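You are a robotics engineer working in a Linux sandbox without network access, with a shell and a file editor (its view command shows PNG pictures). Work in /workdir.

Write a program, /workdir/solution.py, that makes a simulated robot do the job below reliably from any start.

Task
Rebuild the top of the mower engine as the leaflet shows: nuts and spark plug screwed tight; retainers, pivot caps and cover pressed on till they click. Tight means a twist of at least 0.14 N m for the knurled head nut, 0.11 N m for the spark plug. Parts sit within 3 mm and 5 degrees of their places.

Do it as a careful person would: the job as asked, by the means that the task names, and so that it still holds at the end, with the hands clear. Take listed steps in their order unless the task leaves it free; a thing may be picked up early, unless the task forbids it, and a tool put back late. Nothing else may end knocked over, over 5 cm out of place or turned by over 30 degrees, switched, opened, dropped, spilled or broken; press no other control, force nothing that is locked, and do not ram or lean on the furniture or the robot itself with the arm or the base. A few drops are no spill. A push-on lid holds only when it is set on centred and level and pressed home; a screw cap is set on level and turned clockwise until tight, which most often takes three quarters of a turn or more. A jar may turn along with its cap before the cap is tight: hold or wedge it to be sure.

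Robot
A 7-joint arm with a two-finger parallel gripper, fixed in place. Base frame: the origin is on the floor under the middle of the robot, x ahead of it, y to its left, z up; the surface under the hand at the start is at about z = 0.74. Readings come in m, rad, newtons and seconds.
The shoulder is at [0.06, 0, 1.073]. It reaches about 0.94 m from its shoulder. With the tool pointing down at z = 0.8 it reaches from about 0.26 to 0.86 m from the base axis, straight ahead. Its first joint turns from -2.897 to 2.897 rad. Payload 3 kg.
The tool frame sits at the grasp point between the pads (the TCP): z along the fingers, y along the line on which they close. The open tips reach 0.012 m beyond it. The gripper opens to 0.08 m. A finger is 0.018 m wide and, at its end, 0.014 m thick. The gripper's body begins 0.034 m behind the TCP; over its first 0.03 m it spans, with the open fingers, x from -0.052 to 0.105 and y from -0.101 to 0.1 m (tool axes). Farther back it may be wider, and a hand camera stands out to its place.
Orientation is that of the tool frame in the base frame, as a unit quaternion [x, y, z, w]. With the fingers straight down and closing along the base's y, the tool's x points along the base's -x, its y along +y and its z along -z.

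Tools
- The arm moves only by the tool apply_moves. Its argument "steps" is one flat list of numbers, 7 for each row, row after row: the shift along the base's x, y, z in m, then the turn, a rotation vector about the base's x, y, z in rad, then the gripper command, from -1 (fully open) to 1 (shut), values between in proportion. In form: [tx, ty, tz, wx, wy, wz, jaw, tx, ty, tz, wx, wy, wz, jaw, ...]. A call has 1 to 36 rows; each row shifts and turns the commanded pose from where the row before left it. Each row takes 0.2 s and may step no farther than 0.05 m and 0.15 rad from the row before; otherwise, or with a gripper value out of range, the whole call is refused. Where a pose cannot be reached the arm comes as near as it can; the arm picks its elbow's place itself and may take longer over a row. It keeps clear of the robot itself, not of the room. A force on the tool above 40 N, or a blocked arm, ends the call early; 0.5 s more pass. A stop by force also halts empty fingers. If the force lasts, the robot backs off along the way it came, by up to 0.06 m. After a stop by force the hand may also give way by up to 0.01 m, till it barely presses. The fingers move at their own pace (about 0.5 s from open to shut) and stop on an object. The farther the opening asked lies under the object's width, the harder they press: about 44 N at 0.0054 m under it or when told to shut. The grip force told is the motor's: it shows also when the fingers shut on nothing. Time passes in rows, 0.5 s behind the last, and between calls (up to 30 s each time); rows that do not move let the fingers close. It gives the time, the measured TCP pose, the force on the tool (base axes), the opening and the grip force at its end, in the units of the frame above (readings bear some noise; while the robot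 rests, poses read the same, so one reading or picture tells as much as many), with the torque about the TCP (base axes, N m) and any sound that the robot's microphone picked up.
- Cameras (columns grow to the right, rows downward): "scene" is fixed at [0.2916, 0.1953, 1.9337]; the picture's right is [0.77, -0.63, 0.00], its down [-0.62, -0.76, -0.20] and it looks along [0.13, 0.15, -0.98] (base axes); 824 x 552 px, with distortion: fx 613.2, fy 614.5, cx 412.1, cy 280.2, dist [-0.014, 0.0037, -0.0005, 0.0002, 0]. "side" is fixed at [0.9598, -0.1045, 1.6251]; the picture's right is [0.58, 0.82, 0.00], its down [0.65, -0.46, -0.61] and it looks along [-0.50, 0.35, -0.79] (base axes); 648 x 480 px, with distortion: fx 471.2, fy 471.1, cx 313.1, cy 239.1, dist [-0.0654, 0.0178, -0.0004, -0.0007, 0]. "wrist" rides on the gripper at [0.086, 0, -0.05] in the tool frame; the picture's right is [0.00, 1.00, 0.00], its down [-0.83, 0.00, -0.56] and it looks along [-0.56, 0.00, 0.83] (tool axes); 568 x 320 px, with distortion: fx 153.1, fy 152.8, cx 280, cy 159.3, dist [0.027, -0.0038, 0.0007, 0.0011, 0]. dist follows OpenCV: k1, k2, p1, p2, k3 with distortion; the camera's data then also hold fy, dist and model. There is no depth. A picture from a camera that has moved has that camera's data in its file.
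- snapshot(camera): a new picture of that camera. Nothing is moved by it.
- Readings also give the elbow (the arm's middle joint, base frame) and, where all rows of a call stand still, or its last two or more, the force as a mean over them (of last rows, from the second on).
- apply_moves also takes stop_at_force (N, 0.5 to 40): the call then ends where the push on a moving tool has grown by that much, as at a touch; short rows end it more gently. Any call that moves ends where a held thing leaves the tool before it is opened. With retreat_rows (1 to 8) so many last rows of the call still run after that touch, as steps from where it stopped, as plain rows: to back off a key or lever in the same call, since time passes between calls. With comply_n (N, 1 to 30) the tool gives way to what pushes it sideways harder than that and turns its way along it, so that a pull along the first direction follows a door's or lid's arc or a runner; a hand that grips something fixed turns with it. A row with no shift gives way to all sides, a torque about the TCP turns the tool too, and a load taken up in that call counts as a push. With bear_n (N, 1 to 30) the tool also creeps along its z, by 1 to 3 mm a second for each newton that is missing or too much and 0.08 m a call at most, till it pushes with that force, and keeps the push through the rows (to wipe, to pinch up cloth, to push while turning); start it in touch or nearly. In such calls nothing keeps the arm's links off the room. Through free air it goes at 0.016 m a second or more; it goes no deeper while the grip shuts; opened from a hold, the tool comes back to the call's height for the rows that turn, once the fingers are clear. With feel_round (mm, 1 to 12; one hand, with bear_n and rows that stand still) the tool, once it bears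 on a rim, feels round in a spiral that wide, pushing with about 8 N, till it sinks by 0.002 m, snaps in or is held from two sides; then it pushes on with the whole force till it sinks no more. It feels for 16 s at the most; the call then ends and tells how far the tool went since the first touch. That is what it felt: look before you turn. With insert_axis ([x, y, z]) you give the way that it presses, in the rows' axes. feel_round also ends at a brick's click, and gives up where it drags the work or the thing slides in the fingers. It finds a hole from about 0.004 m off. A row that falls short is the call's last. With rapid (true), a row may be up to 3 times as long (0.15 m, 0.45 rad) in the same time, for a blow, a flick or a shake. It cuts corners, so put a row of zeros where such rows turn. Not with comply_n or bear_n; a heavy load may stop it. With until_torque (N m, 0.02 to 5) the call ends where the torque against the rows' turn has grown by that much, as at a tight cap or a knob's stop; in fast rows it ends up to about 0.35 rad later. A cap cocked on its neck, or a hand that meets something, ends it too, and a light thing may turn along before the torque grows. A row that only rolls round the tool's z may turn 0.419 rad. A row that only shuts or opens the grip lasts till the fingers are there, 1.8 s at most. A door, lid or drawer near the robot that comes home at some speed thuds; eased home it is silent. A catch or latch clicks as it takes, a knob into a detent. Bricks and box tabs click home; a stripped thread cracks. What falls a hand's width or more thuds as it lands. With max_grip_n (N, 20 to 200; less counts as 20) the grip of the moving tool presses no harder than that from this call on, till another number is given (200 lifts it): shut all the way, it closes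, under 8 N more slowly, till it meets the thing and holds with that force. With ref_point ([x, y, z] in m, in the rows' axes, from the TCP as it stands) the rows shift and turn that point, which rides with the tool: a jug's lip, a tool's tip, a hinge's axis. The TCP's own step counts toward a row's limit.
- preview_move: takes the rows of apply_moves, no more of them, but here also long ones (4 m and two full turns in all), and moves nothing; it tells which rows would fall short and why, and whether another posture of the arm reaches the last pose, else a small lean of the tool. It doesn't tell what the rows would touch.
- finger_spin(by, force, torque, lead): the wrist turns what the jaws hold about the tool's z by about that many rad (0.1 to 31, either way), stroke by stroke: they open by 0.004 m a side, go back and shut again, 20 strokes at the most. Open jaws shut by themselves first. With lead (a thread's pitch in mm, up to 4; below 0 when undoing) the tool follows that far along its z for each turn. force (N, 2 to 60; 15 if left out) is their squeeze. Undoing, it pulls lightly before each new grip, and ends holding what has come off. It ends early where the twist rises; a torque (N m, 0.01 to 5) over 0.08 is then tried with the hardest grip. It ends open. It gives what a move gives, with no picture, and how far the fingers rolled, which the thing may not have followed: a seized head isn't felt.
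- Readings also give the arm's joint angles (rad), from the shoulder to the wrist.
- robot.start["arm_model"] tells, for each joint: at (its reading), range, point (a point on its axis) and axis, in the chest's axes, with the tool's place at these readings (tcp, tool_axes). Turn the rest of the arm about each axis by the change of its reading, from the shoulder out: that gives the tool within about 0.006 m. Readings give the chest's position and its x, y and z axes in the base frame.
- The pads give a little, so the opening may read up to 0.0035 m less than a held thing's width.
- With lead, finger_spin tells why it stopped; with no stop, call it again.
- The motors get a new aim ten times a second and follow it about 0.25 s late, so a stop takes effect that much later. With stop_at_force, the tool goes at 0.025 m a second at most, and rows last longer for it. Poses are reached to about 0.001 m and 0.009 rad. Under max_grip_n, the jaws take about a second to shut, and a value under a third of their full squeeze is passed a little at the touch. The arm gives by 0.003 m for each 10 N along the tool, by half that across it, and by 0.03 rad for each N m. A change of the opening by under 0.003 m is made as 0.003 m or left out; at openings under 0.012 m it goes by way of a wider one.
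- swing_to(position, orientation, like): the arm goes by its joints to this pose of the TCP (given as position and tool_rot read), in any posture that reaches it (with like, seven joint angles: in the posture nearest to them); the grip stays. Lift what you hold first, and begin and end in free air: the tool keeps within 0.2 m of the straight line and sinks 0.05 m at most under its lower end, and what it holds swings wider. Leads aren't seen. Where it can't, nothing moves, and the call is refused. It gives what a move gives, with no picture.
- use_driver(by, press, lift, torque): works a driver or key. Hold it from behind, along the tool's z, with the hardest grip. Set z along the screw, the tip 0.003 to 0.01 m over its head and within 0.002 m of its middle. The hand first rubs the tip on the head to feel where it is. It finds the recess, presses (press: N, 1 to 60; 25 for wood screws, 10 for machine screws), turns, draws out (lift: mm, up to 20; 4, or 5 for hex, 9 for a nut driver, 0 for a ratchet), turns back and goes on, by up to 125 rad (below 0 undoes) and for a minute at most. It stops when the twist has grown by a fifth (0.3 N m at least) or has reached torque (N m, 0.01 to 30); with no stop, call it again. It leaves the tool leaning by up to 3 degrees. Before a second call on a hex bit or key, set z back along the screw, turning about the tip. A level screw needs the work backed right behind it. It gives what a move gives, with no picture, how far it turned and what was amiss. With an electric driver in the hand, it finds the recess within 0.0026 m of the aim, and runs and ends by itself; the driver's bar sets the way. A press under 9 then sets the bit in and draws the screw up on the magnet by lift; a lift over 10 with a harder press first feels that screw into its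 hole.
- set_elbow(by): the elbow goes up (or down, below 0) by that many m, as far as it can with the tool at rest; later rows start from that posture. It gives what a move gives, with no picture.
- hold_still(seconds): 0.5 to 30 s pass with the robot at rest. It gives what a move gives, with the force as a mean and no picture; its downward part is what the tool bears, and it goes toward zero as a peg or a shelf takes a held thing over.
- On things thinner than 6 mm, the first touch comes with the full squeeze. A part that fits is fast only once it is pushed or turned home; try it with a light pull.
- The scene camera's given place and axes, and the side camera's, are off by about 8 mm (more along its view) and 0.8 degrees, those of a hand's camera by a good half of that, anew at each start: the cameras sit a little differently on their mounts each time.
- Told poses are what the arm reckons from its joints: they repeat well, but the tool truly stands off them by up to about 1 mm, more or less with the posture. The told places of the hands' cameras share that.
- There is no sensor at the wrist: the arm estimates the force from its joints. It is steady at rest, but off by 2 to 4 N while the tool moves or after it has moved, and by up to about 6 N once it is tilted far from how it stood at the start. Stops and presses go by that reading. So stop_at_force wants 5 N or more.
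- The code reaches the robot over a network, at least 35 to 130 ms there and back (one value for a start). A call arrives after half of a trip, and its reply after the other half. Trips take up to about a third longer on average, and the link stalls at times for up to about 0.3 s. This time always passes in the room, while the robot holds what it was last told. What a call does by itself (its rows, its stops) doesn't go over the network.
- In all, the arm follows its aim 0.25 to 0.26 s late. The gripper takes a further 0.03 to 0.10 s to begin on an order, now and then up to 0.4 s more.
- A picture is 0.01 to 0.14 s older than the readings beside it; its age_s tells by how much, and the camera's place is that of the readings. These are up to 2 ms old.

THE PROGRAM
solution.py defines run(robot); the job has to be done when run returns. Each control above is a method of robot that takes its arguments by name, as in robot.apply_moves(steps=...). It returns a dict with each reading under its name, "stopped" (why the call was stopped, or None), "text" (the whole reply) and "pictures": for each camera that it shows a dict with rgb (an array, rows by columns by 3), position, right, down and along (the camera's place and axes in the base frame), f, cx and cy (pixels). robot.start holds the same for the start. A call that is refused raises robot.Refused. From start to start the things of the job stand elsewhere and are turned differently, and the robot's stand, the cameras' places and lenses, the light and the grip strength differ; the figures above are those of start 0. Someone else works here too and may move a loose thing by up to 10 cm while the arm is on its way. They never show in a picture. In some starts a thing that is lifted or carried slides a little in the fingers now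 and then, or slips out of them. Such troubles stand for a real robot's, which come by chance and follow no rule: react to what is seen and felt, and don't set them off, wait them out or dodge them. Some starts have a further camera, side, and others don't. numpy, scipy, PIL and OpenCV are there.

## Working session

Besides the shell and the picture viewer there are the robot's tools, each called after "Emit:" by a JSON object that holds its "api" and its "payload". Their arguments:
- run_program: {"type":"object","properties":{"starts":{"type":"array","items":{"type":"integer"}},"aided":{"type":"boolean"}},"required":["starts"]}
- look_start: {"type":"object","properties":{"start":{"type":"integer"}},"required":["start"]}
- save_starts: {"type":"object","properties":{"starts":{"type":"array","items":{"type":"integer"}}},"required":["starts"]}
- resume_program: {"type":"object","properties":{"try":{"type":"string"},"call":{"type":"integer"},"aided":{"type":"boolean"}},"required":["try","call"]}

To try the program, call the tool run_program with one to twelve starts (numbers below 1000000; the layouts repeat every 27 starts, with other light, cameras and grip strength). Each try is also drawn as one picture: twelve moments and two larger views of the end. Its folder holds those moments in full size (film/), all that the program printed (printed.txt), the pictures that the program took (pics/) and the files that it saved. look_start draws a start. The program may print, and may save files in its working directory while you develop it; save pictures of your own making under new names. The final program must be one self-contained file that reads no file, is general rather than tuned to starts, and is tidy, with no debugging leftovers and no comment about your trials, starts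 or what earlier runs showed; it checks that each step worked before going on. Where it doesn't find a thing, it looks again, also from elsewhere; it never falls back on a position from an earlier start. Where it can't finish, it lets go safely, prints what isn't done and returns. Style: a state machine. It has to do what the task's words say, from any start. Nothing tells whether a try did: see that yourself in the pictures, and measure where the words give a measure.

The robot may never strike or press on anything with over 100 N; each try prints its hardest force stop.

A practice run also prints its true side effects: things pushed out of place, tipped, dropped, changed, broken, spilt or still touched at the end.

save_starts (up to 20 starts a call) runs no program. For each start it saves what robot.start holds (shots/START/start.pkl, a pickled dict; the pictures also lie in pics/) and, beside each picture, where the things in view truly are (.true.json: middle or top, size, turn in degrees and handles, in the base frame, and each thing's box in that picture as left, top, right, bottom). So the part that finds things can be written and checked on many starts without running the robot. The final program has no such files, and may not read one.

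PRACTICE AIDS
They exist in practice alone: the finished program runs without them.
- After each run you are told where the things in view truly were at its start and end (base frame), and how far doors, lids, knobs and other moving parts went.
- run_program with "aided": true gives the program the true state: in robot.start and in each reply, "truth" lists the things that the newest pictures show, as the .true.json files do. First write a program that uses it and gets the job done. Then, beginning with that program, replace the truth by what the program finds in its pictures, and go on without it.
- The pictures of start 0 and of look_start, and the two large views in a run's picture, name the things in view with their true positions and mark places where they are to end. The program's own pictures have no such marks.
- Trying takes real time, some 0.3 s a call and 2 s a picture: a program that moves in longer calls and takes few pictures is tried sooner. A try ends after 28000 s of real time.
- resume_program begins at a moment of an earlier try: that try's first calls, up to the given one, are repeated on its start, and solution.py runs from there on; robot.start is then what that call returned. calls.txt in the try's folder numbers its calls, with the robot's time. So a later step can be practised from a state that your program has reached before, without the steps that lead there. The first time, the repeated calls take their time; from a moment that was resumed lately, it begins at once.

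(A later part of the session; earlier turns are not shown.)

```bash
cd /workdir && cat src/a_base.py src/b_kin.py src/c_view.py src/d_fit.py
```

```text
"""Rebuilds the top of a mower engine: gasket, head, nuts, plug, valve gear and cover.

Lengths are metres in the robot's base frame, except for the drawings of the parts and of the
hand, which are in millimetres. The engine's frame has its origin in the middle of the bore, +y
toward the push rod holes and +z up; the gasket and the head use the same frame.
"""
import itertools
from contextlib import suppress
from copy import copy
from dataclasses import dataclass, field, replace
from enum import Enum, auto

import cv2
import numpy as np
from scipy import ndimage
from scipy.spatial.transform import Rotation

MM = 1e-3
DEG = np.pi / 180
UP = np.array([0.0, 0.0, 1.0])


class Trouble(Exception):
    """A step did not work; the state machine decides what comes next."""


# ------------------------------------------------------------------------------------------------
# Poses
# ------------------------------------------------------------------------------------------------

def turn(axis, angle):
    return Rotation.from_rotvec(np.multiply(axis, angle)).as_matrix()


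def rotvec(matrix):
    return Rotation.from_matrix(matrix).as_rotvec()


def wrap(angle, period=2 * np.pi):
    return (angle + period / 2) % period - period / 2


def unit(v):
    return np.asarray(v, float) / (np.linalg.norm(v, axis=-1, keepdims=True) + 1e-12)


def heading(angle):
    return np.array([np.cos(angle), np.sin(angle), 0.0])


def pointing(yaw, pitch=0.0):
    """Tool axes with the camera looking toward yaw and the fingers leant that way by pitch."""
    return turn(UP, yaw) @ turn([0, -1, 0], pitch) @ np.diag([-1.0, 1.0, -1.0])


def bearing(R):
    """The yaw toward which the camera of a tool with these axes looks."""
    return Pose(UP, R @ pointing(0).T).yaw


class Pose:
    """A place p and axes R; pose(x, y, z) is the point with these local millimetres."""

    def __init__(self, p, R=np.eye(3)):
        self.p, self.R = np.array(p, float), np.array(R, float)

    @staticmethod
    def flat(x, y, z, yaw=0.0):
        return Pose([x, y, z], turn(UP, yaw))

    @property
    def yaw(self):
        return np.arctan2(self.R[1, 0] - self.R[0, 1], self.R[0, 0] + self.R[1, 1])

    @property
    def tilt(self):
        return np.arccos(np.clip(self.R[2, 2], -1, 1))

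    def __call__(self, x=0.0, y=0.0, z=0.0):
        return self.p + self.R @ [x, y, z] * MM

    def __matmul__(self, other):
        return Pose(self.p + self.R @ other.p, self.R @ other.R)

    def inverse(self):
        return Pose(-self.R.T @ self.p, self.R.T)

    def points(self, local):
        return self.p + np.asarray(local) @ self.R.T * MM

    def local(self, points):
        return (np.asarray(points) - self.p) @ self.R / MM

    def shifted(self, shift):
        return Pose(self.p + shift, self.R)

    def raised(self, millimetres):
        return self.shifted(UP * millimetres * MM)

    def moved(self, x=0.0, y=0.0, z=0.0, yaw=0.0):
        return Pose(self(x, y, z), self.R @ turn(UP, yaw))

    def level(self):
        return Pose(self.p, turn(UP, self.yaw))

    def spun(self, angle, about=None):
        """Turned about the upright line through a point, or through its own place."""
        about = self.p if about is None else about
        return Pose(about + turn(UP, angle) @ (self.p - about), turn(UP, angle) @ self.R)


def apart(a, b):
    """Horizontal distance in millimetres."""
    return float(np.linalg.norm((np.asarray(a) - b)[:2])) / MM


# ------------------------------------------------------------------------------------------------
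# The arm's shape and its joints
# ------------------------------------------------------------------------------------------------

def lattice(xs, ys, zs, radius):
    return np.array([(x, y, z, radius) for x in xs for y in ys for z in zs], float)


# Balls (x, y, z, radius) in the tool frame. FINGER is the +y finger with the jaws shut.
FINGER = np.vstack([lattice((-9, 0, 9), (0, 7, 14), (12,), 0)]
                   + [lattice((-4.5, 4.5), (4.5, thick - 4.5), (z,), 4.6) for z, thick in
                      ((7, 14), (1, 14.5), (-5, 16), (-12, 19), (-19, 22), (-26, 25), (-32, 27))])
HAND = np.vstack([lattice(np.linspace(-22, 22, 5), np.linspace(-100, 100, 21), (-35,), 1),
                  lattice((-14, 14), np.linspace(-88, 88, 9), (-52, -76), 16),
                  lattice((0,), np.linspace(-70, 70, 7), (-98,), 33),
                  lattice((-42,), (-12, 0, 12), (-50, -65, -80), 12),
                  lattice((-52,), (-22, 0, 22), (-40,), 0),
                  lattice((93,), (0,), (-61,), 24), lattice((45, 70), (-8, 8), (-72, -95), 20),
                  lattice((0,), (0,), (-140, -175, -210, -245), 49)])
# Balls along the forearm (toward the wrist, along the wrist's hinge, radius) from the wrist.
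FOREARM = np.array([(-384, 0, 62), (-340, 0, 60), (-300, 0, 58), (-260, 0, 58), (-220, 8, 56),
                    (-185, 35, 46), (-150, 68, 38), (-115, 82, 38), (-80, 86, 40), (-45, 84, 46),
                    (0, 74, 56), (0, 35, 52), (0, -5, 54)], float)


def hand_balls(gap, care):
    """The hand's balls at this opening, each swollen by the room that it wants around it."""
    finger = FINGER + [0, gap / 2, 0, 1.5]
    return np.vstack([finger, finger * [1, -1, 1, 1], HAND + [0, 0, 0, care]])


class Chain:
    """Forward and inverse kinematics from the robot's own description, for many poses at once."""

    JOINT_ROOM = np.array([0.1, 0.1, 0.1, 0.1, 0.1, 0.1, 0.2])
    MOST_EFFORT = 5000      # solutions that a search for one move may ask for

    def __init__(self, start):
        model = start["arm_model"]
        chest = Pose(start["chest position"], np.transpose(start["chest axes"]))
        self.at = np.array(model["at"])
        self.low, self.high = np.transpose(model["range"])
        self.point = chest.points(np.array(model["point"]) / MM)
        self.axis = unit(np.array(model["axis"]) @ chest.R.T)
        self.tool = chest @ Pose(model["tcp"], Rotation.from_matrix(
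            np.transpose(model["tool_axes"])).as_matrix())
        self.shoulder = self.point[1]
        self.effort = 0
        self.cross = np.array([np.cross(np.eye(3), a) for a in self.axis])

    def azimuth(self, p):
        return np.arctan2(p[..., 1] - self.shoulder[1], p[..., 0] - self.shoulder[0])

    def radius(self, p):
        return np.linalg.norm((p - self.shoulder)[..., :2], axis=-1)

    def forward(self, q):
        """Tool places, tool axes, joint points and joint axes for the postures q."""
        R, t = np.tile(np.eye(3), (len(q), 1, 1)), np.zeros((len(q), 3))
        points, axes = [], []
        for point, axis, K, angle in zip(self.point, self.axis, self.cross, (q - self.at).T):
            points.append(R @ point + t)
            axes.append(R @ axis)
            angle = angle[:, None, None]
            R = R @ (np.eye(3) + np.sin(angle) * K + (1 - np.cos(angle)) * (K @ K))
            t = points[-1] - R @ point
        return R @ self.tool.p + t, R @ self.tool.R, np.stack(points, 1), np.stack(axes, 1)

    def guess(self, p, R):
        """A plain elbow-up posture near each pose, with the last joint inside its range."""
        azimuth = self.azimuth(p - 0.2 * R[:, :, 2])
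        q = np.tile([0.0, 0.4, 0.0, 1.8, 0.0, 0.94, 0.0], (len(p), 1))
        q[:, 0] = azimuth
        ahead = self.forward(q)[1]
        roll = np.arctan2(np.sum(R[:, :, 0] * ahead[:, :, 1] - R[:, :, 1] * ahead[:, :, 0], 1),
                          np.sum(R[:, :, 0] * ahead[:, :, 0] + R[:, :, 1] * ahead[:, :, 1], 1))
        middle = (self.low[6] + self.high[6]) / 2
        q[:, 6] = middle + wrap(roll - middle)
        return q

    def solve(self, poses, swivel=None, seed=None):
        """Postures for these poses, and which are good; swivel leans the elbow's hinge."""
        self.effort += 1
        if self.effort % self.MOST_EFFORT == 0:
            raise Trouble("no way for the arm was found")
        p, R = np.array([pose.p for pose in poses]), np.array([pose.R for pose in poses])
        q = self.guess(p, R) if seed is None else seed
        if swivel is None:
            swivel = self.forward(q)[3][:, 3, 2]
        for _ in range(40):
            at, axes_now, points, axes = self.forward(q)
            error = np.c_[p - at, 0.3 * rotvec(R @ axes_now.transpose(0, 2, 1)),
                          0.1 * (swivel - axes[:, 3, 2])]
            if abs(error).max() < 2e-5:
                break
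            lean = np.cross(axes, axes[:, 3:4])[:, :, 2:] * (np.arange(7) < 3)[:, None]
            J = np.concatenate([np.cross(axes, at[:, None] - points), 0.3 * axes, 0.1 * lean], 2)
            step = np.linalg.solve(J @ J.transpose(0, 2, 1) + 1e-4 * np.eye(7),
                                   J @ error[:, :, None])[:, :, 0]
            step /= np.maximum(1, abs(step).max(1, keepdims=True) / 0.4)
            q = np.clip(q + step, self.low + self.JOINT_ROOM, self.high - self.JOINT_ROOM)
        return q, (abs(error[:, :6]).max(1) < 5e-4) & (q[:, 3] > 0.62)

    def arm_balls(self, q):
        """Centres (posture, ball, 3) and radii of balls that cover the forearm and the wrist."""
        _, _, points, axes = self.forward(q)
        wrist, along, hinge = points[:, 5, None], axes[:, 4, None], axes[:, 5, None]
        centres = wrist + (FOREARM[:, :1] * along + FOREARM[:, 1:2] * hinge) * MM
        elbow = points[:, 3, None] + np.array([[-55], [55]]) * axes[:, 3, None] * MM
        return np.concatenate([centres, elbow], 1), np.r_[FOREARM[:, 2], 62, 62]


# ------------------------------------------------------------------------------------------------
# Obstacles
# ------------------------------------------------------------------------------------------------

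def box_points(low, high):
    return np.array(list(itertools.product(*zip(low, high))), float)


class Solid:
    """A box between two corners in a pose's frame, swollen sideways by a radius."""

    def __init__(self, pose, low, high, radius=0.0):
        low, high = np.array(low, float), np.array(high, float)
        self.pose = Pose(pose(*(low + high) / 2), pose.R)
        self.half, self.radius = (high - low) / 2, radius
        self.reach = np.linalg.norm(self.half) + radius

    def corners(self):
        half = self.half + [self.radius, self.radius, 0]
        return self.pose.points(box_points(-half, half))

    def distance(self, points):
        """Signed distance in millimetres."""
        d = abs(self.pose.local(points)) - self.half
        side = (np.hypot(np.maximum(d[..., 0], 0), np.maximum(d[..., 1], 0))
                + np.minimum(np.maximum(d[..., 0], d[..., 1]), 0) - self.radius)
        return (np.hypot(np.maximum(side, 0), np.maximum(d[..., 2], 0))
                + np.minimum(np.maximum(side, d[..., 2]), 0))


def room(solids, centres, radii, enough=40.0):
    """Least free space (mm, at most enough) between each set of balls and the solids."""
    least = np.full(len(centres), enough)
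    low, high = centres.min((0, 1)), centres.max((0, 1))
    for solid in solids:
        nearest = np.clip(solid.pose.p, low, high)
        if np.linalg.norm(nearest - solid.pose.p) / MM < solid.reach + radii.max() + enough:
            least = np.minimum(least, (solid.distance(centres) - radii).min(1))
    return least


# ------------------------------------------------------------------------------------------------
# Pictures
# ------------------------------------------------------------------------------------------------

class View:
    """One picture with its lens and place. mount is the camera's offset from its told place."""

    def __init__(self, picture, mount=None, hand=None, gap=80.0):
        self.rgb = np.asarray(picture["rgb"], np.float32)
        self.height, self.width = self.rgb.shape[:2]
        self.focal = np.array([picture["f"], picture.get("fy", picture["f"])])
        self.centre = np.array([picture["cx"], picture["cy"]])
        self.lens = np.array(picture.get("dist", np.zeros(5)), float)
        axes = np.transpose([picture[k] for k in ("right", "down", "along")])
        self.told = Pose(picture["position"], Rotation.from_matrix(axes).as_matrix())
        self.mount = np.zeros(6) if mount is None else mount
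        self.hand, self.gap = hand, gap
        self.widest = 1.08 * np.linalg.norm([self.width, self.height] / self.focal) / 2
        self.cache = {}

    @property
    def camera(self):
        return self.told @ Pose(self.mount[:3], turn(self.mount[3:], 1))

    def pixels(self, points, camera=None):
        """Where the points show; those outside the lens's field go far off the picture."""
        d = (camera or self.camera).local(points)
        xy = d[..., :2] / np.maximum(d[..., 2:], 1e-3)
        r = np.sum(xy * xy, -1, keepdims=True)
        outside = r > self.widest ** 2
        r = np.minimum(r, self.widest ** 2)
        k1, k2, p1, p2, k3 = self.lens
        bent = (xy * (1 + r * (k1 + r * (k2 + r * k3)) + 2 * xy[..., :1] * p2 + 2 * xy[..., 1:] * p1)
                + r * [p2, p1])
        return np.where(outside, xy / np.maximum(1, abs(xy).max(-1, keepdims=True) / 20), bent) * self.focal + self.centre

    def rays(self, pixels):
        matrix = np.array([[self.focal[0], 0, self.centre[0]], [0, self.focal[1], self.centre[1]],
                           [0, 0, 1]])
        xy = cv2.undistortPoints(np.asarray(pixels, float).reshape(-1, 1, 2), matrix, self.lens)
        return unit(np.c_[xy[:, 0], np.ones(len(xy))] @ self.camera.R.T)

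    def on_plane(self, pixels, z):
        rays, eye = self.rays(pixels), self.camera.p
        return eye + rays * ((z - eye[2]) / np.minimum(rays[:, 2:], -1e-3))

    def sample(self, image, pixels, border=0.0):
        at = np.asarray(pixels, np.float32)
        flat = at.reshape(-1, at.shape[-2] if at.ndim > 2 else 1, 2)
        got = cv2.remap(image, flat, None, cv2.INTER_LINEAR, borderValue=(border,) * 4)
        return got.reshape(at.shape[:-1] + image.shape[2:])

    def paint(self, mask, points, value=0.0, grow=0):
        """Fills the outline of a convex set of points."""
        a, b = np.triu_indices(len(points), 1)
        share = np.linspace(0, 1, 9)[:, None, None]
        points = (points[a] * share + points[b] * (1 - share)).reshape(-1, 3)
        points = points[self.camera.local(points)[:, 2] > 5]
        if len(points) > 2:
            hull = cv2.convexHull(np.int32(self.pixels(points) * 16))
            cv2.fillConvexPoly(mask, hull, value, shift=4)
            if grow:
                cv2.polylines(mask, [hull], True, value, 2 * grow, shift=4)

    @property
    def open(self):
        """1 where the picture shows the room, 0 at its border and on the robot's own fingers."""
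        if "open" not in self.cache:
            mask = np.zeros((self.height, self.width), np.float32)
            mask[3:-3, 3:-3] = 1
            if self.hand is not None:
                for side, piece in itertools.product((-1, 1), FINGER_OUTLINE):
                    corners = (piece + [0, self.gap / 2, 0]) * [1, side, 1]
                    self.paint(mask, self.hand.points(corners), grow=1)
                mask[int(self.pixels(self.hand(24, 0, -34))[1]) - 6:] = 0
            self.cache["open"] = mask
        return self.cache["open"]

    @property
    def tint(self):
        """Redness, blueness and lightness as logarithms, zero for the table's wood."""
        if "tint" not in self.cache:
            r, g, b = np.moveaxis(np.log(self.rgb + 6), 2, 0)
            tint = np.dstack([r - g, b - g, (r + g) / 2])
            wood = (tint[..., 0] > 0.12) & (tint[..., 0] < 0.35) & (tint[..., 1] < -0.33)
            base = np.median(tint[wood], axis=0) if wood.mean() > 0.02 else (0.22, -0.43, 5.1)
            self.cache["tint"] = (tint - base).astype(np.float32)
        return self.cache["tint"]

    def coloured(self, *names):
        """1 where the nearest of the COLOURS is one of these."""
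        if "colour" not in self.cache:
            self.cache["colour"] = np.argmin([np.sum(((self.tint - tint) * [1, 1, 0.3]) ** 2, -1)
                                              for tint in COLOURS.values()], 0)
        return np.float32([name in names for name in COLOURS])[self.cache["colour"]]

    def clear_of(self, solids):
        """Like open, but also 0 where one of the solids stands in the way."""
        mask = self.open.copy()
        for solid in solids:
            self.paint(mask, solid.corners(), grow=1)
        return mask

    def without(self, solids):
        """The same picture, with what these solids cover left out."""
        view = copy(self)
        view.cache = dict(self.cache, open=self.clear_of(solids))
        return view


COLOURS = {"wood": (0, 0, 0), "shade": (0.02, -0.02, -0.6), "pale": (-0.04, 0.16, 0.05),
           "grey": (-0.2, 0.36, 0), "black": (-0.16, 0.35, -1.2), "blue": (-0.32, 0.72, -1.1),
           "brass": (0.08, -0.5, -0.3), "copper": (0.36, -0.2, -0.35), "red": (0.5, 0.06, -0.45)}


FINGER_OUTLINE = [box_points((-9.5, 0, -7), (9.5, 14.5, 12.5)),
                  np.vstack([box_points((-10, 7, -7), (10, 15, -6)),
                             box_points((-11, 12, -36), (11, 28, -34))])]


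class Sheet:
    """A square grid of points on a level plane, on which pictures are laid out from above."""

    def __init__(self, views, middle, half, step, hiding=()):
        self.views, self.middle, self.step = views, np.array(middle, float), step
        self.size = 2 * int(half / step) + 1
        self.points = self.point(*np.indices((self.size, self.size)))
        self.layers = []
        for view in views:
            pixels = view.pixels(self.points)
            distance = np.linalg.norm(self.points - view.camera.p, axis=-1)
            steep = (view.camera.p[2] - self.middle[2]) / distance
            weight = view.sample(view.clear_of(hiding), pixels) * (steep > 0.4) / distance ** 3
            self.layers.append((view, pixels, np.float32(weight)))
        self.weight = sum(weight for _, _, weight in self.layers)
        self.seen = np.float32(self.weight > 0)

    def point(self, i, j):
        offset = np.stack(np.broadcast_arrays(i - self.size // 2, j - self.size // 2, 0), -1)
        return self.middle + offset * self.step * MM

    def blend(self, image_of):
        return sum(view.sample(image_of(view), pixels) * weight
                   for view, pixels, weight in self.layers) / (self.weight + 1e-9)

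    def share(self, *colours):
        return self.blend(lambda view: view.coloured(*colours))

    def mean(self, image, stencil):
        """The mean of the image under the stencil at each cell, and how much of it is in sight."""
        stencil = np.float32(stencil) / np.sum(stencil)
        seen = cv2.filter2D(self.seen, -1, stencil, borderType=cv2.BORDER_CONSTANT)
        return cv2.filter2D(image, -1, stencil, borderType=cv2.BORDER_CONSTANT) / (seen + 1e-3), seen

    def offsets(self, reach):
        """Offsets (mm) of the cells of a stencil from its middle."""
        cells = np.arange(-int(reach / self.step) - 1, int(reach / self.step) + 2) * self.step
        return np.stack(np.meshgrid(cells, cells, [0.0], indexing="ij"), -1)[:, :, 0]


# ------------------------------------------------------------------------------------------------
# Fitting a drawing to pictures. A drawing is a function of the eye's place in the part's frame. It
# gives rows of point, outward direction, tangent and sign (+1: lighter outside, 0: any contrast).
# ------------------------------------------------------------------------------------------------

def edge_rows(points, outward, tangent, sign):
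    points = np.atleast_2d(points)
    return np.column_stack([points, np.broadcast_to(outward, points.shape),
                            np.broadcast_to(tangent, points.shape), np.full(len(points), sign)])


def ring(x, y, z, radius, count=24):
    angle = np.arange(count) * 2 * np.pi / count
    return np.c_[x + radius * np.cos(angle), y + radius * np.sin(angle), np.full(count, z)]


def circle(x, y, z, radius, count, sign):
    outward = ring(0, 0, 0, 1, count)
    return edge_rows(ring(x, y, z, radius, count), outward, np.cross(UP, outward), sign)


def line(a, b, outward, count, sign):
    share = (np.arange(count)[:, None] + 0.5) / count
    return edge_rows(a + share * np.subtract(b, a), outward, unit(np.subtract(b, a)), sign)


def frame(x0, x1, y0, y1, z, corner, count, sign=0):
    """The straight parts of a rectangle's outline."""
    return np.vstack([line((x0 + corner, y0, z), (x1 - corner, y0, z), (0, -1, 0), count, sign),
                      line((x0 + corner, y1, z), (x1 - corner, y1, z), (0, 1, 0), count, sign),
                      line((x0, y0 + corner, z), (x0, y1 - corner, z), (-1, 0, 0), count, sign),
                      line((x1, y0 + corner, z), (x1, y1 - corner, z), (1, 0, 0), count, sign)])


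def rounded(x0, x1, y0, y1, z, corner, count):
    """A rectangle's whole outline with its round corners."""
    arcs = circle(0, 0, z, corner, 16, 0)[np.arange(16) % 4 > 0]
    arcs[:, :2] += np.where(arcs[:, :2] > 0, [x1 - corner, y1 - corner], [x0 + corner, y0 + corner])
    return np.vstack([frame(x0, x1, y0, y1, z, corner, count), arcs])


def flanks(x, y, radius, bottom, top, eye, count):
    """The two side edges of an upright cylinder."""
    toward = np.arctan2(eye[1] - y, eye[0] - x)
    spread = np.arccos(min(radius / np.hypot(eye[0] - x, eye[1] - y), 0.99))
    return np.vstack([line((x, y, bottom) + radius * out, (x, y, top) + radius * out, out, count, 0)
                      for out in (heading(toward - spread), heading(toward + spread))])


def turned(*profile):
    """Points on a solid of revolution round z, from (radius, z) pairs."""
    return np.vstack([ring(0, 0, z, radius) for radius, z in profile])


def slab(x0, x1, y0, y1, z0, z1, corner):
    """Points on a box with rounded upright edges."""
    return np.vstack([ring(x, y, z, corner, 16) for x in (x0 + corner, x1 - corner)
                      for y in (y0 + corner, y1 - corner) for z in (z0, z1)])


def outline(bodies, eye, spacing, sign=0):
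    """The silhouette of a union of convex bodies, each given as points."""
    ahead = unit(np.vstack(bodies).mean(0) - eye)
    across = unit(np.cross(ahead, np.eye(3)[np.argmin(abs(ahead))]))
    basis = np.c_[across, np.cross(ahead, across)]

    def flat(points):
        return np.float32(1000 * ((points - eye) @ basis) / ((points - eye) @ ahead)[:, None])

    hulls = [body[cv2.convexHull(flat(body), returnPoints=False)[:, 0]] for body in bodies]
    rows = []
    for hull in hulls:
        steps = np.roll(hull, -1, 0) - hull
        ends = np.cumsum(np.linalg.norm(np.cross(steps, unit(hull - eye)), axis=1)) + 1e-9
        along = np.arange(spacing / 2, ends[-1], spacing)
        k = np.searchsorted(ends, along)
        points = hull[k] + steps[k] * (1 - (ends[k] - along) / np.diff(ends, prepend=0)[k])[:, None]
        outward = unit(np.cross(steps[k], points - eye))
        outward *= np.sign(np.sum(outward * (points - hull.mean(0)), 1))[:, None]
        free = np.ones(len(points), bool)
        for other in (flat(h) for h in hulls if h is not hull):
            free &= [cv2.pointPolygonTest(other, tuple(map(float, q)), False) < 0
                     for q in flat(points + 0.5 * outward)]
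        rows.append(edge_rows(points, outward, unit(steps[k]), sign)[free])
    return np.vstack(rows)


def edge_normals(view, pose, rows, camera=None):
    """Each row's pixel and the outward direction of its edge in the picture."""
    at, out, along = view.pixels(pose.points(np.stack(
        [rows[:, :3], rows[:, :3] + 0.1 * rows[:, 3:6], rows[:, :3] + 0.1 * rows[:, 6:9]])), camera)
    normal = unit((along - at)[:, ::-1] * [-1, 1])
    return at, normal * np.sign(np.sum((out - at) * normal, 1))[:, None]


def edge_strength(change, sign):
    return np.where(sign == 0, np.linalg.norm(change, axis=-1) / 1.73, change.mean(-1) * sign)


def find_edges(view, pose, rows, reach, camera):
    """The strongest edge within reach (pixels) of each row: pixel, normal and weight."""
    at, normal = edge_normals(view, pose, rows, camera)
    offsets = np.arange(-reach - 1.5, reach + 1.51, 0.25)
    probes = at[:, None] + offsets[:, None] * normal[:, None]
    profile = view.sample(view.rgb, probes)
    slope = ndimage.gaussian_filter1d(profile, 1.8, axis=1, order=1)[:, 5:-5] * 4
    strength = edge_strength(slope, rows[:, 9:]) * 100 / (profile.mean((1, 2))[:, None] + 30)
    k = np.argmax(strength * (1 - 0.3 * (offsets[5:-5] / reach) ** 2), 1)
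    k = np.clip(k, 1, strength.shape[1] - 2)
    a, b, c = (strength[np.arange(len(k)), k + i] for i in (-1, 0, 1))
    shift = offsets[5:-5][k] + 0.25 * np.clip(0.5 * (a - c) / np.minimum(a - 2 * b + c, -1e-6), -2, 2)
    seen = view.sample(view.open, probes[:, [5, len(offsets) // 2, -6]]).min(1) > 0.99
    found = seen & (b > 2) & (b > 0.97 * np.maximum(a, c))
    return at + normal * shift[:, None], normal, found * np.minimum(b / 9, 1), seen


def contrast(view, poses, rows, colour=""):
    """How well the picture shows the drawing's edges, and its colour inside them, at many poses."""
    sides = np.stack([rows[:, :3] - rows[:, 3:6] * 2, rows[:, :3] + rows[:, 3:6] * 2])
    at = view.pixels(np.array([pose.points(sides) for pose in poses]))
    inner, outer = np.moveaxis(view.sample(view.rgb, at), 1, 0)
    own = view.sample(view.coloured(colour), at)
    strength = edge_strength(outer - inner, rows[:, 9]) / ((outer + inner).mean(-1) / 2 + 30)
    return np.mean((np.clip(strength / 0.2, -0.5, 1) + own[:, 0] - own[:, 1])
                   * view.sample(view.open, at).min(1), 1)


FLAT = (0.02, 0.02, 0, 0, 0, 0.3)
FLAT_ANY_HEIGHT = (0.02, 0.02, 0.02, 0, 0, 0.3)
FREE = (0.02, 0.02, 0.02, 0.2, 0.2, 0.3)
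ROUND = (0.02, 0.02, 0, 0, 0, 0)


@dataclass
class Fit:
    pose: Pose
    match: float    # share of the edges in sight that lie where the drawing has them
    seen: float     # share of the drawing that is in sight
    mount: np.ndarray


def fit(views, drawing, pose, freedom, reaches=(5, 3, 2, 1.5), axes=np.eye(3), calibrate=False):
    """Moves pose till the drawing lies on the pictures' edges.

    freedom is how far it is expected to shift along and turn about the given axes (0: not at
    all). With calibrate the offset of the camera on its mount is found along with it.
    """
    count = len(views)
    spread = np.r_[freedom, np.full(6, 0.01 * calibrate), np.tile(np.repeat([3e-4, 6e-4], 3), count)]
    spread = np.maximum(spread, 1e-8)
    x = np.zeros(len(spread))

    def placed(x):
        return Pose(pose.p + axes @ x[:3], turn(axes @ x[3:6], 1) @ pose.R)

    def camera(x, i):
        offset = views[i].mount + x[6:12] + x[12 + 6 * i:18 + 6 * i]
        return views[i].told @ Pose(offset[:3], turn(offset[3:], 1))

    def misses(x, i):
        at, normal = edges[i][:2]
        return np.sum((views[i].pixels(placed(x).points(rows[i][:, :3]), camera(x, i)) - at) * normal, 1)

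    for reach in reaches:
        rows = [drawing(placed(x).local(view.camera.p)) for view in views]
        edges = [find_edges(view, placed(x), rows[i], reach, camera(x, i))
                 for i, view in enumerate(views)]
        slopes = []
        for i in range(count):
            here, slope = misses(x, i), np.zeros((len(rows[i]), len(x)))
            for j in np.flatnonzero(spread[:6] > 1e-8).tolist() + list(range(6, 12)):
                slope[:, j] = (misses(x + 1e-6 * np.eye(len(x))[j], i) - here) / 1e-6
            slope[:, 12 + 6 * i:18 + 6 * i] = slope[:, 6:12]
            slopes.append(slope)
        slope, trust = np.vstack(slopes), np.concatenate([e[2] for e in edges])
        miss = np.concatenate([misses(x, i) for i in range(count)])
        for width in np.array([1, 0.7, 0.5, 0.35, 0.35]) * reach:
            weight = trust / (1 + (miss / width) ** 2) ** 2 / 0.35 ** 2
            step = -np.linalg.solve(slope.T @ (slope * weight[:, None]) + np.diag(spread ** -2.0),
                                    slope.T @ (weight * miss) + x / spread ** 2)
            x, miss = x + step, miss + slope @ step
    seen = np.concatenate([e[3] for e in edges])
    return Fit(placed(x), np.sum((abs(miss) < 0.7) & (trust > 0)) / max(seen.sum(), 1), seen.mean(),
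               views[0].mount + x[6:12])
```

```bash
cd /workdir && cat src/e_parts.py src/f_find.py
```

```text
# ------------------------------------------------------------------------------------------------
# The engine and its parts. Round parts have their origin at the foot of their axis; the block,
# the gasket and the head have it on their top face.
# ------------------------------------------------------------------------------------------------

TABLE_GUESS = 0.74
DECK = 160.0        # the block's top face over the table
STUDS = [(-48, 33), (48, 33), (48, -33), (-48, -33)]
SIDES = (16, -16)   # x of the two valves, rocker posts and push rods
POST_Y, ROD_Y, PLUG_Y = 27, 54, -34
ROD_LENGTH = 126


def deck_drawing(eye):
    return np.vstack([frame(-60, 60, -49, 69, 0, 12, 10), circle(0, 0, 0, 18.5, 20, 1)]
                     + [circle(x, ROD_Y, 0, 3.5, 8, 1) for x in SIDES]
                     + [flanks(x, y, 3.7, 8, 40, eye, 4) for x, y in STUDS])


def gasket_drawing(eye):
    holes = np.vstack([circle(0, 0, 0, 33, 24, 0)] + [circle(x, y, 0, 4.4, 8, 0) for x, y in STUDS]
                      + [circle(x, ROD_Y, 0, 4.2, 6, 0) for x in SIDES])
    holes[:, 3:6] *= -1
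    rows = np.vstack([rounded(-60, 60, -49, 69, 0, 12, 10), holes])
    rows[np.sum(rows[:, 3:6] * (eye - rows[:, :3]), 1) > 0, 2] = -1.5
    return rows


def stand_drawing(eye):
    return np.vstack([frame(30, 40, -40, 60, -1.5, 2, 12, -1), frame(-40, -30, -40, 60, -1.5, 2, 12, -1),
                      line((-28, 2, -8.5), (28, 2, -8.5), (0, -1, 0), 8, -1),
                      line((-28, 18, -8.5), (28, 18, -8.5), (0, 1, 0), 8, -1)])


def head_drawing(eye):
    return np.vstack([frame(-60, 60, -49, 67, 0, 12, 8), circle(0, PLUG_Y, 0, 7.2, 14, 1),
                      frame(-29.5, 29.5, -13.5, 67.5, 10, 3, 6)]
                     + [circle(x, y, 0, 4.35, 8, 1) for x, y in STUDS])


def silhouette(*bodies, spacing=3.0, marks=()):
    return lambda eye: np.vstack([outline(bodies, eye, spacing), *marks])


rod_top_drawing = silhouette(turned((3, ROD_LENGTH - 20), (3, ROD_LENGTH - 2), (1.5, ROD_LENGTH)), spacing=2)


def rod_tip_drawing(eye):
    arc = np.linspace(0, 1.4, 5)
    rows = outline([turned((3, 70), *zip(3 * np.cos(arc), 3 - 3 * np.sin(arc)))], eye, 0.7)
    return rows[(rows[:, 2] < 3.5) | (rows[:, 2] < 40) & (np.arange(len(rows)) % 6 == 0)]


def nut_drawing(eye):
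    holes = [circle(0, 0, z, 4.2, 12, 1) for z, side in ((17.3, 1), (0.3, -1)) if side * unit(eye - z * UP)[2] > 0.2]
    return np.vstack([outline([turned((10, 0), (10, 2.6)), turned((8.8, 2.6), (8.8, 17))], eye, 3), *holes])


def holder_drawing(eye):
    return np.vstack([frame(-80, 80, -30, 30, 23, 2, 8), circle(-55, 0, 23, 7, 16, 1)])


def leaflet_drawing(eye):
    return np.vstack([line((-210, 0, 3), (210, 0, 3), (0, -1, 0), 30, 0)]
                     + [line((x, 10, 17), (x, 75, 130), (np.sign(x), 0, 0), 10, 0) for x in (-216, 216)])


def upright(radius, bottom, top, x=0, y=0):
    return (x, y, bottom), (x, y, top), radius


def box(x0, x1, y0, y1, z0, z1, corner=0):
    return (x0 + corner, y0 + corner, z0), (x1 - corner, y1 - corner, z1), corner


def at(x=0.0, y=0.0, z=0.0, R=np.eye(3)):
    return Pose(np.array([x, y, z]) * MM, R)


@dataclass(eq=False)
class Kind:
    name: str
    count: int
    drawing: object
    boxes: list             # (low corner, high corner, swelling) of the solids that cover it
    colour: str = ""        # its patch of colour as it lies on the table: half sizes and height
    half: tuple = ()
    level: float = 8.0
    rest: Pose = field(default_factory=at)      # its frame in that of the patch, on the table
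    ways: int = 1           # in how many ways round the patch can be read
    righted: "Kind" = None  # if it has fallen over: what it is once it is tipped up by a quarter turn

    @property
    def round(self):
        return len(self.half) == 1

    @property
    def proper(self):
        return self.righted.proper if self.righted else self

    @property
    def core(self):
        """Points round its largest solid, a little inside it."""
        low, high, radius = max(self.boxes, key=lambda b: np.prod(np.subtract(b[1], b[0]) + [2 * b[2], 2 * b[2], 0]))
        return np.vstack([ring(*corner, max(radius - 1.5, 0), 8) for corner in box_points(low, high)])


BLOCK = Kind("block", 1, deck_drawing,
             [box(-122, 122, -83.5, 107.5, -160, -142), box(-46, 41, -80, 104, -142, -137),
              box(-46, 41, -63, 87, -142, -105), box(-80, 87, -59, 83, -142, -58, 8),
              box(66, 76, -65, 89, -142, -55), box(-88, 94, -16, 40, -128, -72),
              box(-115, 130, -1, 25, -113, -87), box(-62, 62, -52, 72, -58, 0, 10)]
             + [upright(4, 0, 44, x, y) for x, y in STUDS])
LEAFLET = Kind("leaflet", 1, leaflet_drawing,
               [box(-218, 218, 15.2 * k - 3, 190, 26.6 * k, 26.6 * k + 27) for k in range(10)])
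HEAD = Kind("head", 1, head_drawing,
            [box(-60, 60, -49, 69, -34, 0, 10), box(-29.5, 29.5, -13.5, 67.5, 0, 10)]
            + [upright(r, z0, z1, x, y) for x in SIDES
               for y, r, z0, z1 in ((POST_Y, 6.4, 0, 30), (POST_Y, 3.75, 30, 46), (0, 4.5, 0, 29))],
            "grey", (60, 59), 34, at(0, -9, 34), 4)
GASKET = Kind("gasket", 1, gasket_drawing, [box(-60, 60, -49, 69, -1.5, 0, 10)],
              "copper", (60, 59), 15, at(0, -10, 15.3), 4)
STAND = Kind("gasket's stand", 1, stand_drawing, [box(-50, 60, -42, 62, -15.3, -1.5)])
COVER = Kind("cover", 1, silhouette(slab(-33.2, 33.2, -44.4, 44.4, 0, 55, 2), spacing=6),
             [box(-33.2, 33.2, -44.4, 44.4, 0, 55), upright(9, 55, 69)], "black", (33, 44), 45, ways=4)
HOLDER = Kind("rod holder", 1, holder_drawing, [box(-80, 80, -30, 30, 0, 23)],
              "pale", (80, 30), 23, ways=2)
ROD = Kind("push rod", 2, silhouette(turned((3, 25), (3, ROD_LENGTH)), spacing=5),
           [upright(3, 0, ROD_LENGTH)])
ROCKER_BODY = np.vstack([box_points((-x, -y, 0), (x, y, z)) for x, y, z in (
    (8, 10, 9), (7.7, 20, 7), (7.4, 29.4, 4.2), (6.2, 32, 3.4), (3.6, 33, 3))])
ROCKER = Kind("rocker", 2, silhouette(ROCKER_BODY, spacing=4),
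              [box(-8, 8, -33, 33, 0, 10)], "black", (8, 33))
PLUG = Kind("spark plug", 1,
            silhouette(turned((6.5, 0), (6.5, 12)), turned((9, 12), (9, 17)), turned((10.8, 17), (10.8, 32)),
                       turned((6.7, 32), (5.7, 62)), turned((3, 62), (3, 70))),
            [upright(6.5, 0, 12), upright(11.5, 12, 32), upright(6.7, 32, 70)],
            "grey", (8, 33), 10, at(0, 35, 10, turn([1, 0, 0], 90 * DEG)), 2)
NUT = Kind("nut", 4, nut_drawing, [upright(10, 0, 18)], "brass", (9.5,))
SPRING = Kind("spring", 2, silhouette(turned((8.6, 0), (9.6, 1), (9.6, 19), (8.6, 20))),
              [upright(10, 0, 20)], "blue", (10,))
RETAINER = Kind("retainer", 2, silhouette(turned((9.8, 0), (10.1, 8)), marks=[circle(0, 0, 8, 3, 10, 1)]),
                [upright(10, 0, 8)], "grey", (10.5,))
CAP = Kind("pivot cap", 2, silhouette(turned((5.8, 0), (5.8, 6.2)),
                                      turned((7.2, 6.2), (7.2, 14), (6.5, 14.8)), spacing=2.5),
           [upright(7.3, 0, 15.5)], "red", (7.3,))
LOOSE = (HEAD, GASKET, COVER, ROCKER, PLUG, NUT, SPRING, CAP, RETAINER)


def lying(kind, half, height, middle, tilt=90, yaw=0):
    """The kind on its side, with its top toward the patch's -y."""
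    R = turn([1, 0, 0], tilt * DEG) @ turn(UP, yaw * DEG)
    return replace(kind, half=half, rest=at(z=height, R=R) @ at(z=-middle), righted=kind)


def upside_down(kind, height):
    """The lying kind, tipped over once more."""
    R = turn([1, 0, 0], 180 * DEG) @ turn(UP, 90 * DEG * (not kind.proper.round))
    return replace(kind, half=kind.proper.half[::-1], rest=at(z=height, R=R), righted=kind)


LYING_NUT = lying(NUT, (9, 9), 9.4, 9, 94)
LYING_CAP = lying(CAP, (7, 7.5), 7.2, 8.5)
LYING_ROCKER = lying(ROCKER, (33, 5), 8, 5, yaw=90)
FALLEN = (LYING_NUT, LYING_CAP, LYING_ROCKER, lying(SPRING, (9.6, 10), 9.6, 10),
          upside_down(LYING_NUT, 17.3), upside_down(LYING_CAP, 14.8), upside_down(LYING_ROCKER, 9))


@dataclass(eq=False)
class Thing:
    kind: Kind
    pose: Pose

    @property
    def solids(self):
        return [Solid(self.pose, *shape) for shape in self.kind.boxes]

    @property
    def patch(self):
        return self.pose @ self.kind.rest.inverse()


def solids_of(things):
    return [solid for thing in things for solid in thing.solids]


# ------------------------------------------------------------------------------------------------
# Finding things
# ------------------------------------------------------------------------------------------------

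def find_deck(view, table):
    """The pose of the block's top face, known by the dark disc of its piston, or None."""
    sheet = Sheet([view], np.r_[view.camera.p[:2], table + DECK * MM], 460, 2.0)
    light = sheet.blend(lambda v: v.tint[..., 2])
    radius = np.linalg.norm(sheet.offsets(45), axis=-1)
    disc = radius < 46
    pattern = np.interp(radius, [17, 20, 31, 35], [-1.0, -0.55, -0.55, 0.0])
    pattern = np.float32((pattern - pattern[disc].mean()) * disc)
    mean, seen = sheet.mean(light, disc)
    spread = np.maximum(sheet.mean(light ** 2, disc)[0] - mean ** 2, 0) + 1e-3
    score = cv2.filter2D(light, -1, pattern) / np.sqrt(spread * np.sum(pattern ** 2) * disc.sum())
    score *= (seen > 0.99) & (sheet.mean(sheet.share("grey", "black"), disc)[0] > 0.8)
    if score.max() < 0.6:
        return None
    middle = sheet.point(*np.unravel_index(score.argmax(), score.shape))
    poses = [Pose.flat(*middle, yaw * DEG) for yaw in range(0, 360, 3)]
    rows = np.vstack([frame(-60, 60, -49, 69, 0, 12, 10)] + [circle(x, ROD_Y, 0, 3.5, 8, 1) for x in SIDES])
    found = fit([view], deck_drawing, poses[np.argmax(contrast(view, poses, rows))], FLAT_ANY_HEIGHT)
    return found.pose if found.match > 0.5 else None


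def aim_at_deck(view, deck):
    """The Fit whose mount makes the room's camera see the deck where it is known to be."""
    view.mount = np.zeros(6)
    poses = [deck.shifted(shift * MM) for shift in lattice(*[np.arange(-45, 46, 1.5)] * 2, (0,), 0)[:, :3]]
    seen = poses[np.argmax(contrast(view, poses, deck_drawing(deck.local(view.camera.p))))]
    view.mount[3:] = np.cross(*unit(view.told.local([seen.p, deck.p])))
    return fit([view], deck_drawing, deck, np.zeros(6), (2, 1.5, 1.5), calibrate=True)


class Table:
    """The table's top within reach: all but stretches without wood that are wider than any part."""

    def __init__(self, views, deck, shoulder):
        self.top = deck(z=-DECK)[2]
        self.sheet = Sheet(views, deck(z=-DECK), 800, 4.0, Thing(BLOCK, deck).solids)
        bare = self.sheet.share("wood", "shade", "pale") < 0.5
        wide = ndimage.distance_transform_edt(bare, self.sheet.step) > 75
        self.inland = np.minimum(ndimage.distance_transform_edt(~wide, self.sheet.step) - 75,
                                 980 - np.linalg.norm((self.sheet.points - shoulder)[..., :2], axis=-1) / MM)

    def margin(self, points):
        """How far (mm) the points lie inside the table's top."""
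        cells = (np.asarray(points) - self.sheet.middle)[..., :2] / MM / self.sheet.step
        return ndimage.map_coordinates(self.inland, np.moveaxis(cells + self.sheet.size // 2, -1, 0),
                                       order=1, cval=-1)


def find_leaflet(table, deck):
    """The leaflet on its stand, known by the long edge between its paper and the table, or None."""
    sheet = table.sheet
    allowed = np.all(abs(deck.local(sheet.points) - [0, 175, -DECK]) < [550, 275, 1], -1)
    paper, wood = sheet.share("grey", "black"), sheet.share("wood", "shade", "pale")
    offsets, found = sheet.offsets(250), []
    for yaw in deck.yaw + np.arange(-45, 46, 2) * DEG:
        x, y, _ = np.moveaxis(offsets @ turn(UP, yaw), -1, 0)
        score = (allowed * sheet.mean(paper, (abs(x) < 212) & (abs(y - 16) < 12))[0]
                 * sheet.mean(wood, (abs(x) < 216) & (abs(y + 12) < 8))[0]
                 * (1 + sheet.mean(wood, (abs(abs(x) - 232) < 10) & (abs(y - 6) < 10))[0]) / 2)
        found.append((score.max(), Pose(sheet.point(*np.unravel_index(score.argmax(), score.shape)),
                                        turn(UP, yaw))))
    score, pose = max(found, key=lambda pair: pair[0])
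    return Thing(LEAFLET, fit(sheet.views, leaflet_drawing, pose, FLAT).pose) if score > 0.55 else None


def patches(sheet, kind, table):
    """(score, pose on the table) where a patch of the kind's colour and shape stands out."""
    own, wood = sheet.share(kind.colour), sheet.share("wood", "shade", "pale")
    allowed = table.margin(sheet.points) > 8
    margin = 2 + 0.1 * min(kind.half)
    offsets = sheet.offsets(np.linalg.norm(kind.half) + 3 * margin + 6)
    best, best_yaw = np.zeros_like(own), np.zeros_like(own)
    for yaw in [0] if kind.round else np.arange(0, np.pi, min(12 * DEG, 8 / max(kind.half))):
        local = abs(offsets @ turn(UP, yaw))[..., :2]
        out = np.linalg.norm(local, axis=-1) - kind.half if kind.round else (local - kind.half).max(-1)
        inner, outer = (out < -margin / 2) & (out > -22), (out > margin) & (out < 2 * margin + 4)
        inside, seen = sheet.mean(own, inner)
        score = ((inside - sheet.mean(own, outer)[0]) * (seen > 0.5) * allowed
                 * np.interp(sheet.mean(wood, outer)[0], [0.4, 0.72], [0, 1]))
        best_yaw[score > best] = yaw
        best = np.maximum(best, score)
    for _ in range(kind.count + 2):
        cell = np.unravel_index(best.argmax(), best.shape)
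        if best[cell] > 0.35:
            yield best[cell], Pose.flat(*sheet.point(*cell)[:2], table.top, best_yaw[cell])
        cv2.circle(best, (int(cell[1]), int(cell[0])), int(max(*kind.half, 16) / sheet.step), 0, -1)


def nearest_views(views, point, hiding, count):
    """The closest few views that have the point in sight."""
    clear = [view for view in views
             if view.sample(view.clear_of(hiding), view.pixels(point[None]))[0] > 0.99]
    return sorted(clear, key=lambda view: np.linalg.norm(view.camera.p - point))[:count]


def find_things(views, wanted, known, table, middle, half):
    """Things lying on the table round middle, beside the known ones; wanted has counts by kind."""
    found = []
    for kind, count in wanted.items():
        hiding = solids_of(known + found)
        sheet = Sheet(views, np.r_[middle[:2], table.top + kind.level * MM], half,
                      2.5 if min(kind.half) < 12 else 5.0, hiding)
        rated = []
        for score, patch in patches(sheet, kind, table):
            pose = patch @ kind.rest
            near = nearest_views(views, patch(z=kind.level), hiding, 3)
            if near and not kind.round:
                best = pinpoint(near, Thing(kind, pose), 16 if kind is PLUG else 6)
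                score, pose = score * min(best.match / 0.7, 1), best.pose
            rated.append((score, Thing(kind, pose)))
        rated.sort(key=lambda pair: -pair[0])
        found += [thing for score, thing in rated[:count] if score > 0.4]
    return found


def colour_share(view, thing):
    """How much of what shows inside the thing's outline has the thing's colour."""
    mask = np.zeros_like(view.open)
    view.paint(mask, thing.pose.points(thing.kind.core), 1.0)
    mask *= view.open
    colours = ("grey", "black") if thing.kind is PLUG else (thing.kind.colour,)
    return np.sum(mask * view.coloured(*colours)) / (mask.sum() + 1)


def pinpoint(views, thing, reach=8, ways=None):
    """The best fit of the thing's drawing within reach (mm) of where it is thought to be."""
    kind, ways, fits = thing.kind, ways or thing.kind.ways, []
    small = min(kind.half) < 12
    shifts = lattice(*[np.arange(-reach, reach + 1, 1.0 if kind.round else 2.0)] * 2, (0,), 0)[:, :3]
    slews = np.arange(-reach - 4, reach + 5, 4) * DEG if small and not kind.round else [0]
    for way in range(ways):
        patch = thing.patch.moved(yaw=2 * np.pi * way / ways)
        slewed = [patch.moved(yaw=slew) @ kind.rest for slew in slews]
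        poses = [pose.shifted(shift * MM) for pose in slewed for shift in shifts]
        score = sum(contrast(view, poses, kind.drawing((patch @ kind.rest).local(view.camera.p)), kind.colour)
                    for view in views)
        found = fit(views, kind.drawing, poses[np.argmax(score)], ROUND if kind.round else FLAT,
                    (3, 2, 1.5) if small else (6, 4, 3, 2, 1.5))
        fits.append((found.match + score.max() / len(views), found))
    return max(fits, key=lambda pair: pair[0])[1]


def recognise(views, thing):
    """(kind, pose) that tell whether the thing stands as it should, or how it has fallen."""
    proper, rated = thing.kind.proper, []
    for kind in [proper] + [kind for kind in FALLEN if kind.proper is proper]:
        found = pinpoint(views, Thing(kind, thing.patch @ kind.rest), 12, 1 if kind.round else 12)
        note("form", kind.name, tilt=kind.rest.tilt / DEG, match=found.match, seen=found.seen)
        rated.append((found.match + 0.06 * (kind is proper), kind, found.pose))
    return max(rated, key=lambda entry: entry[0])[1:]
```

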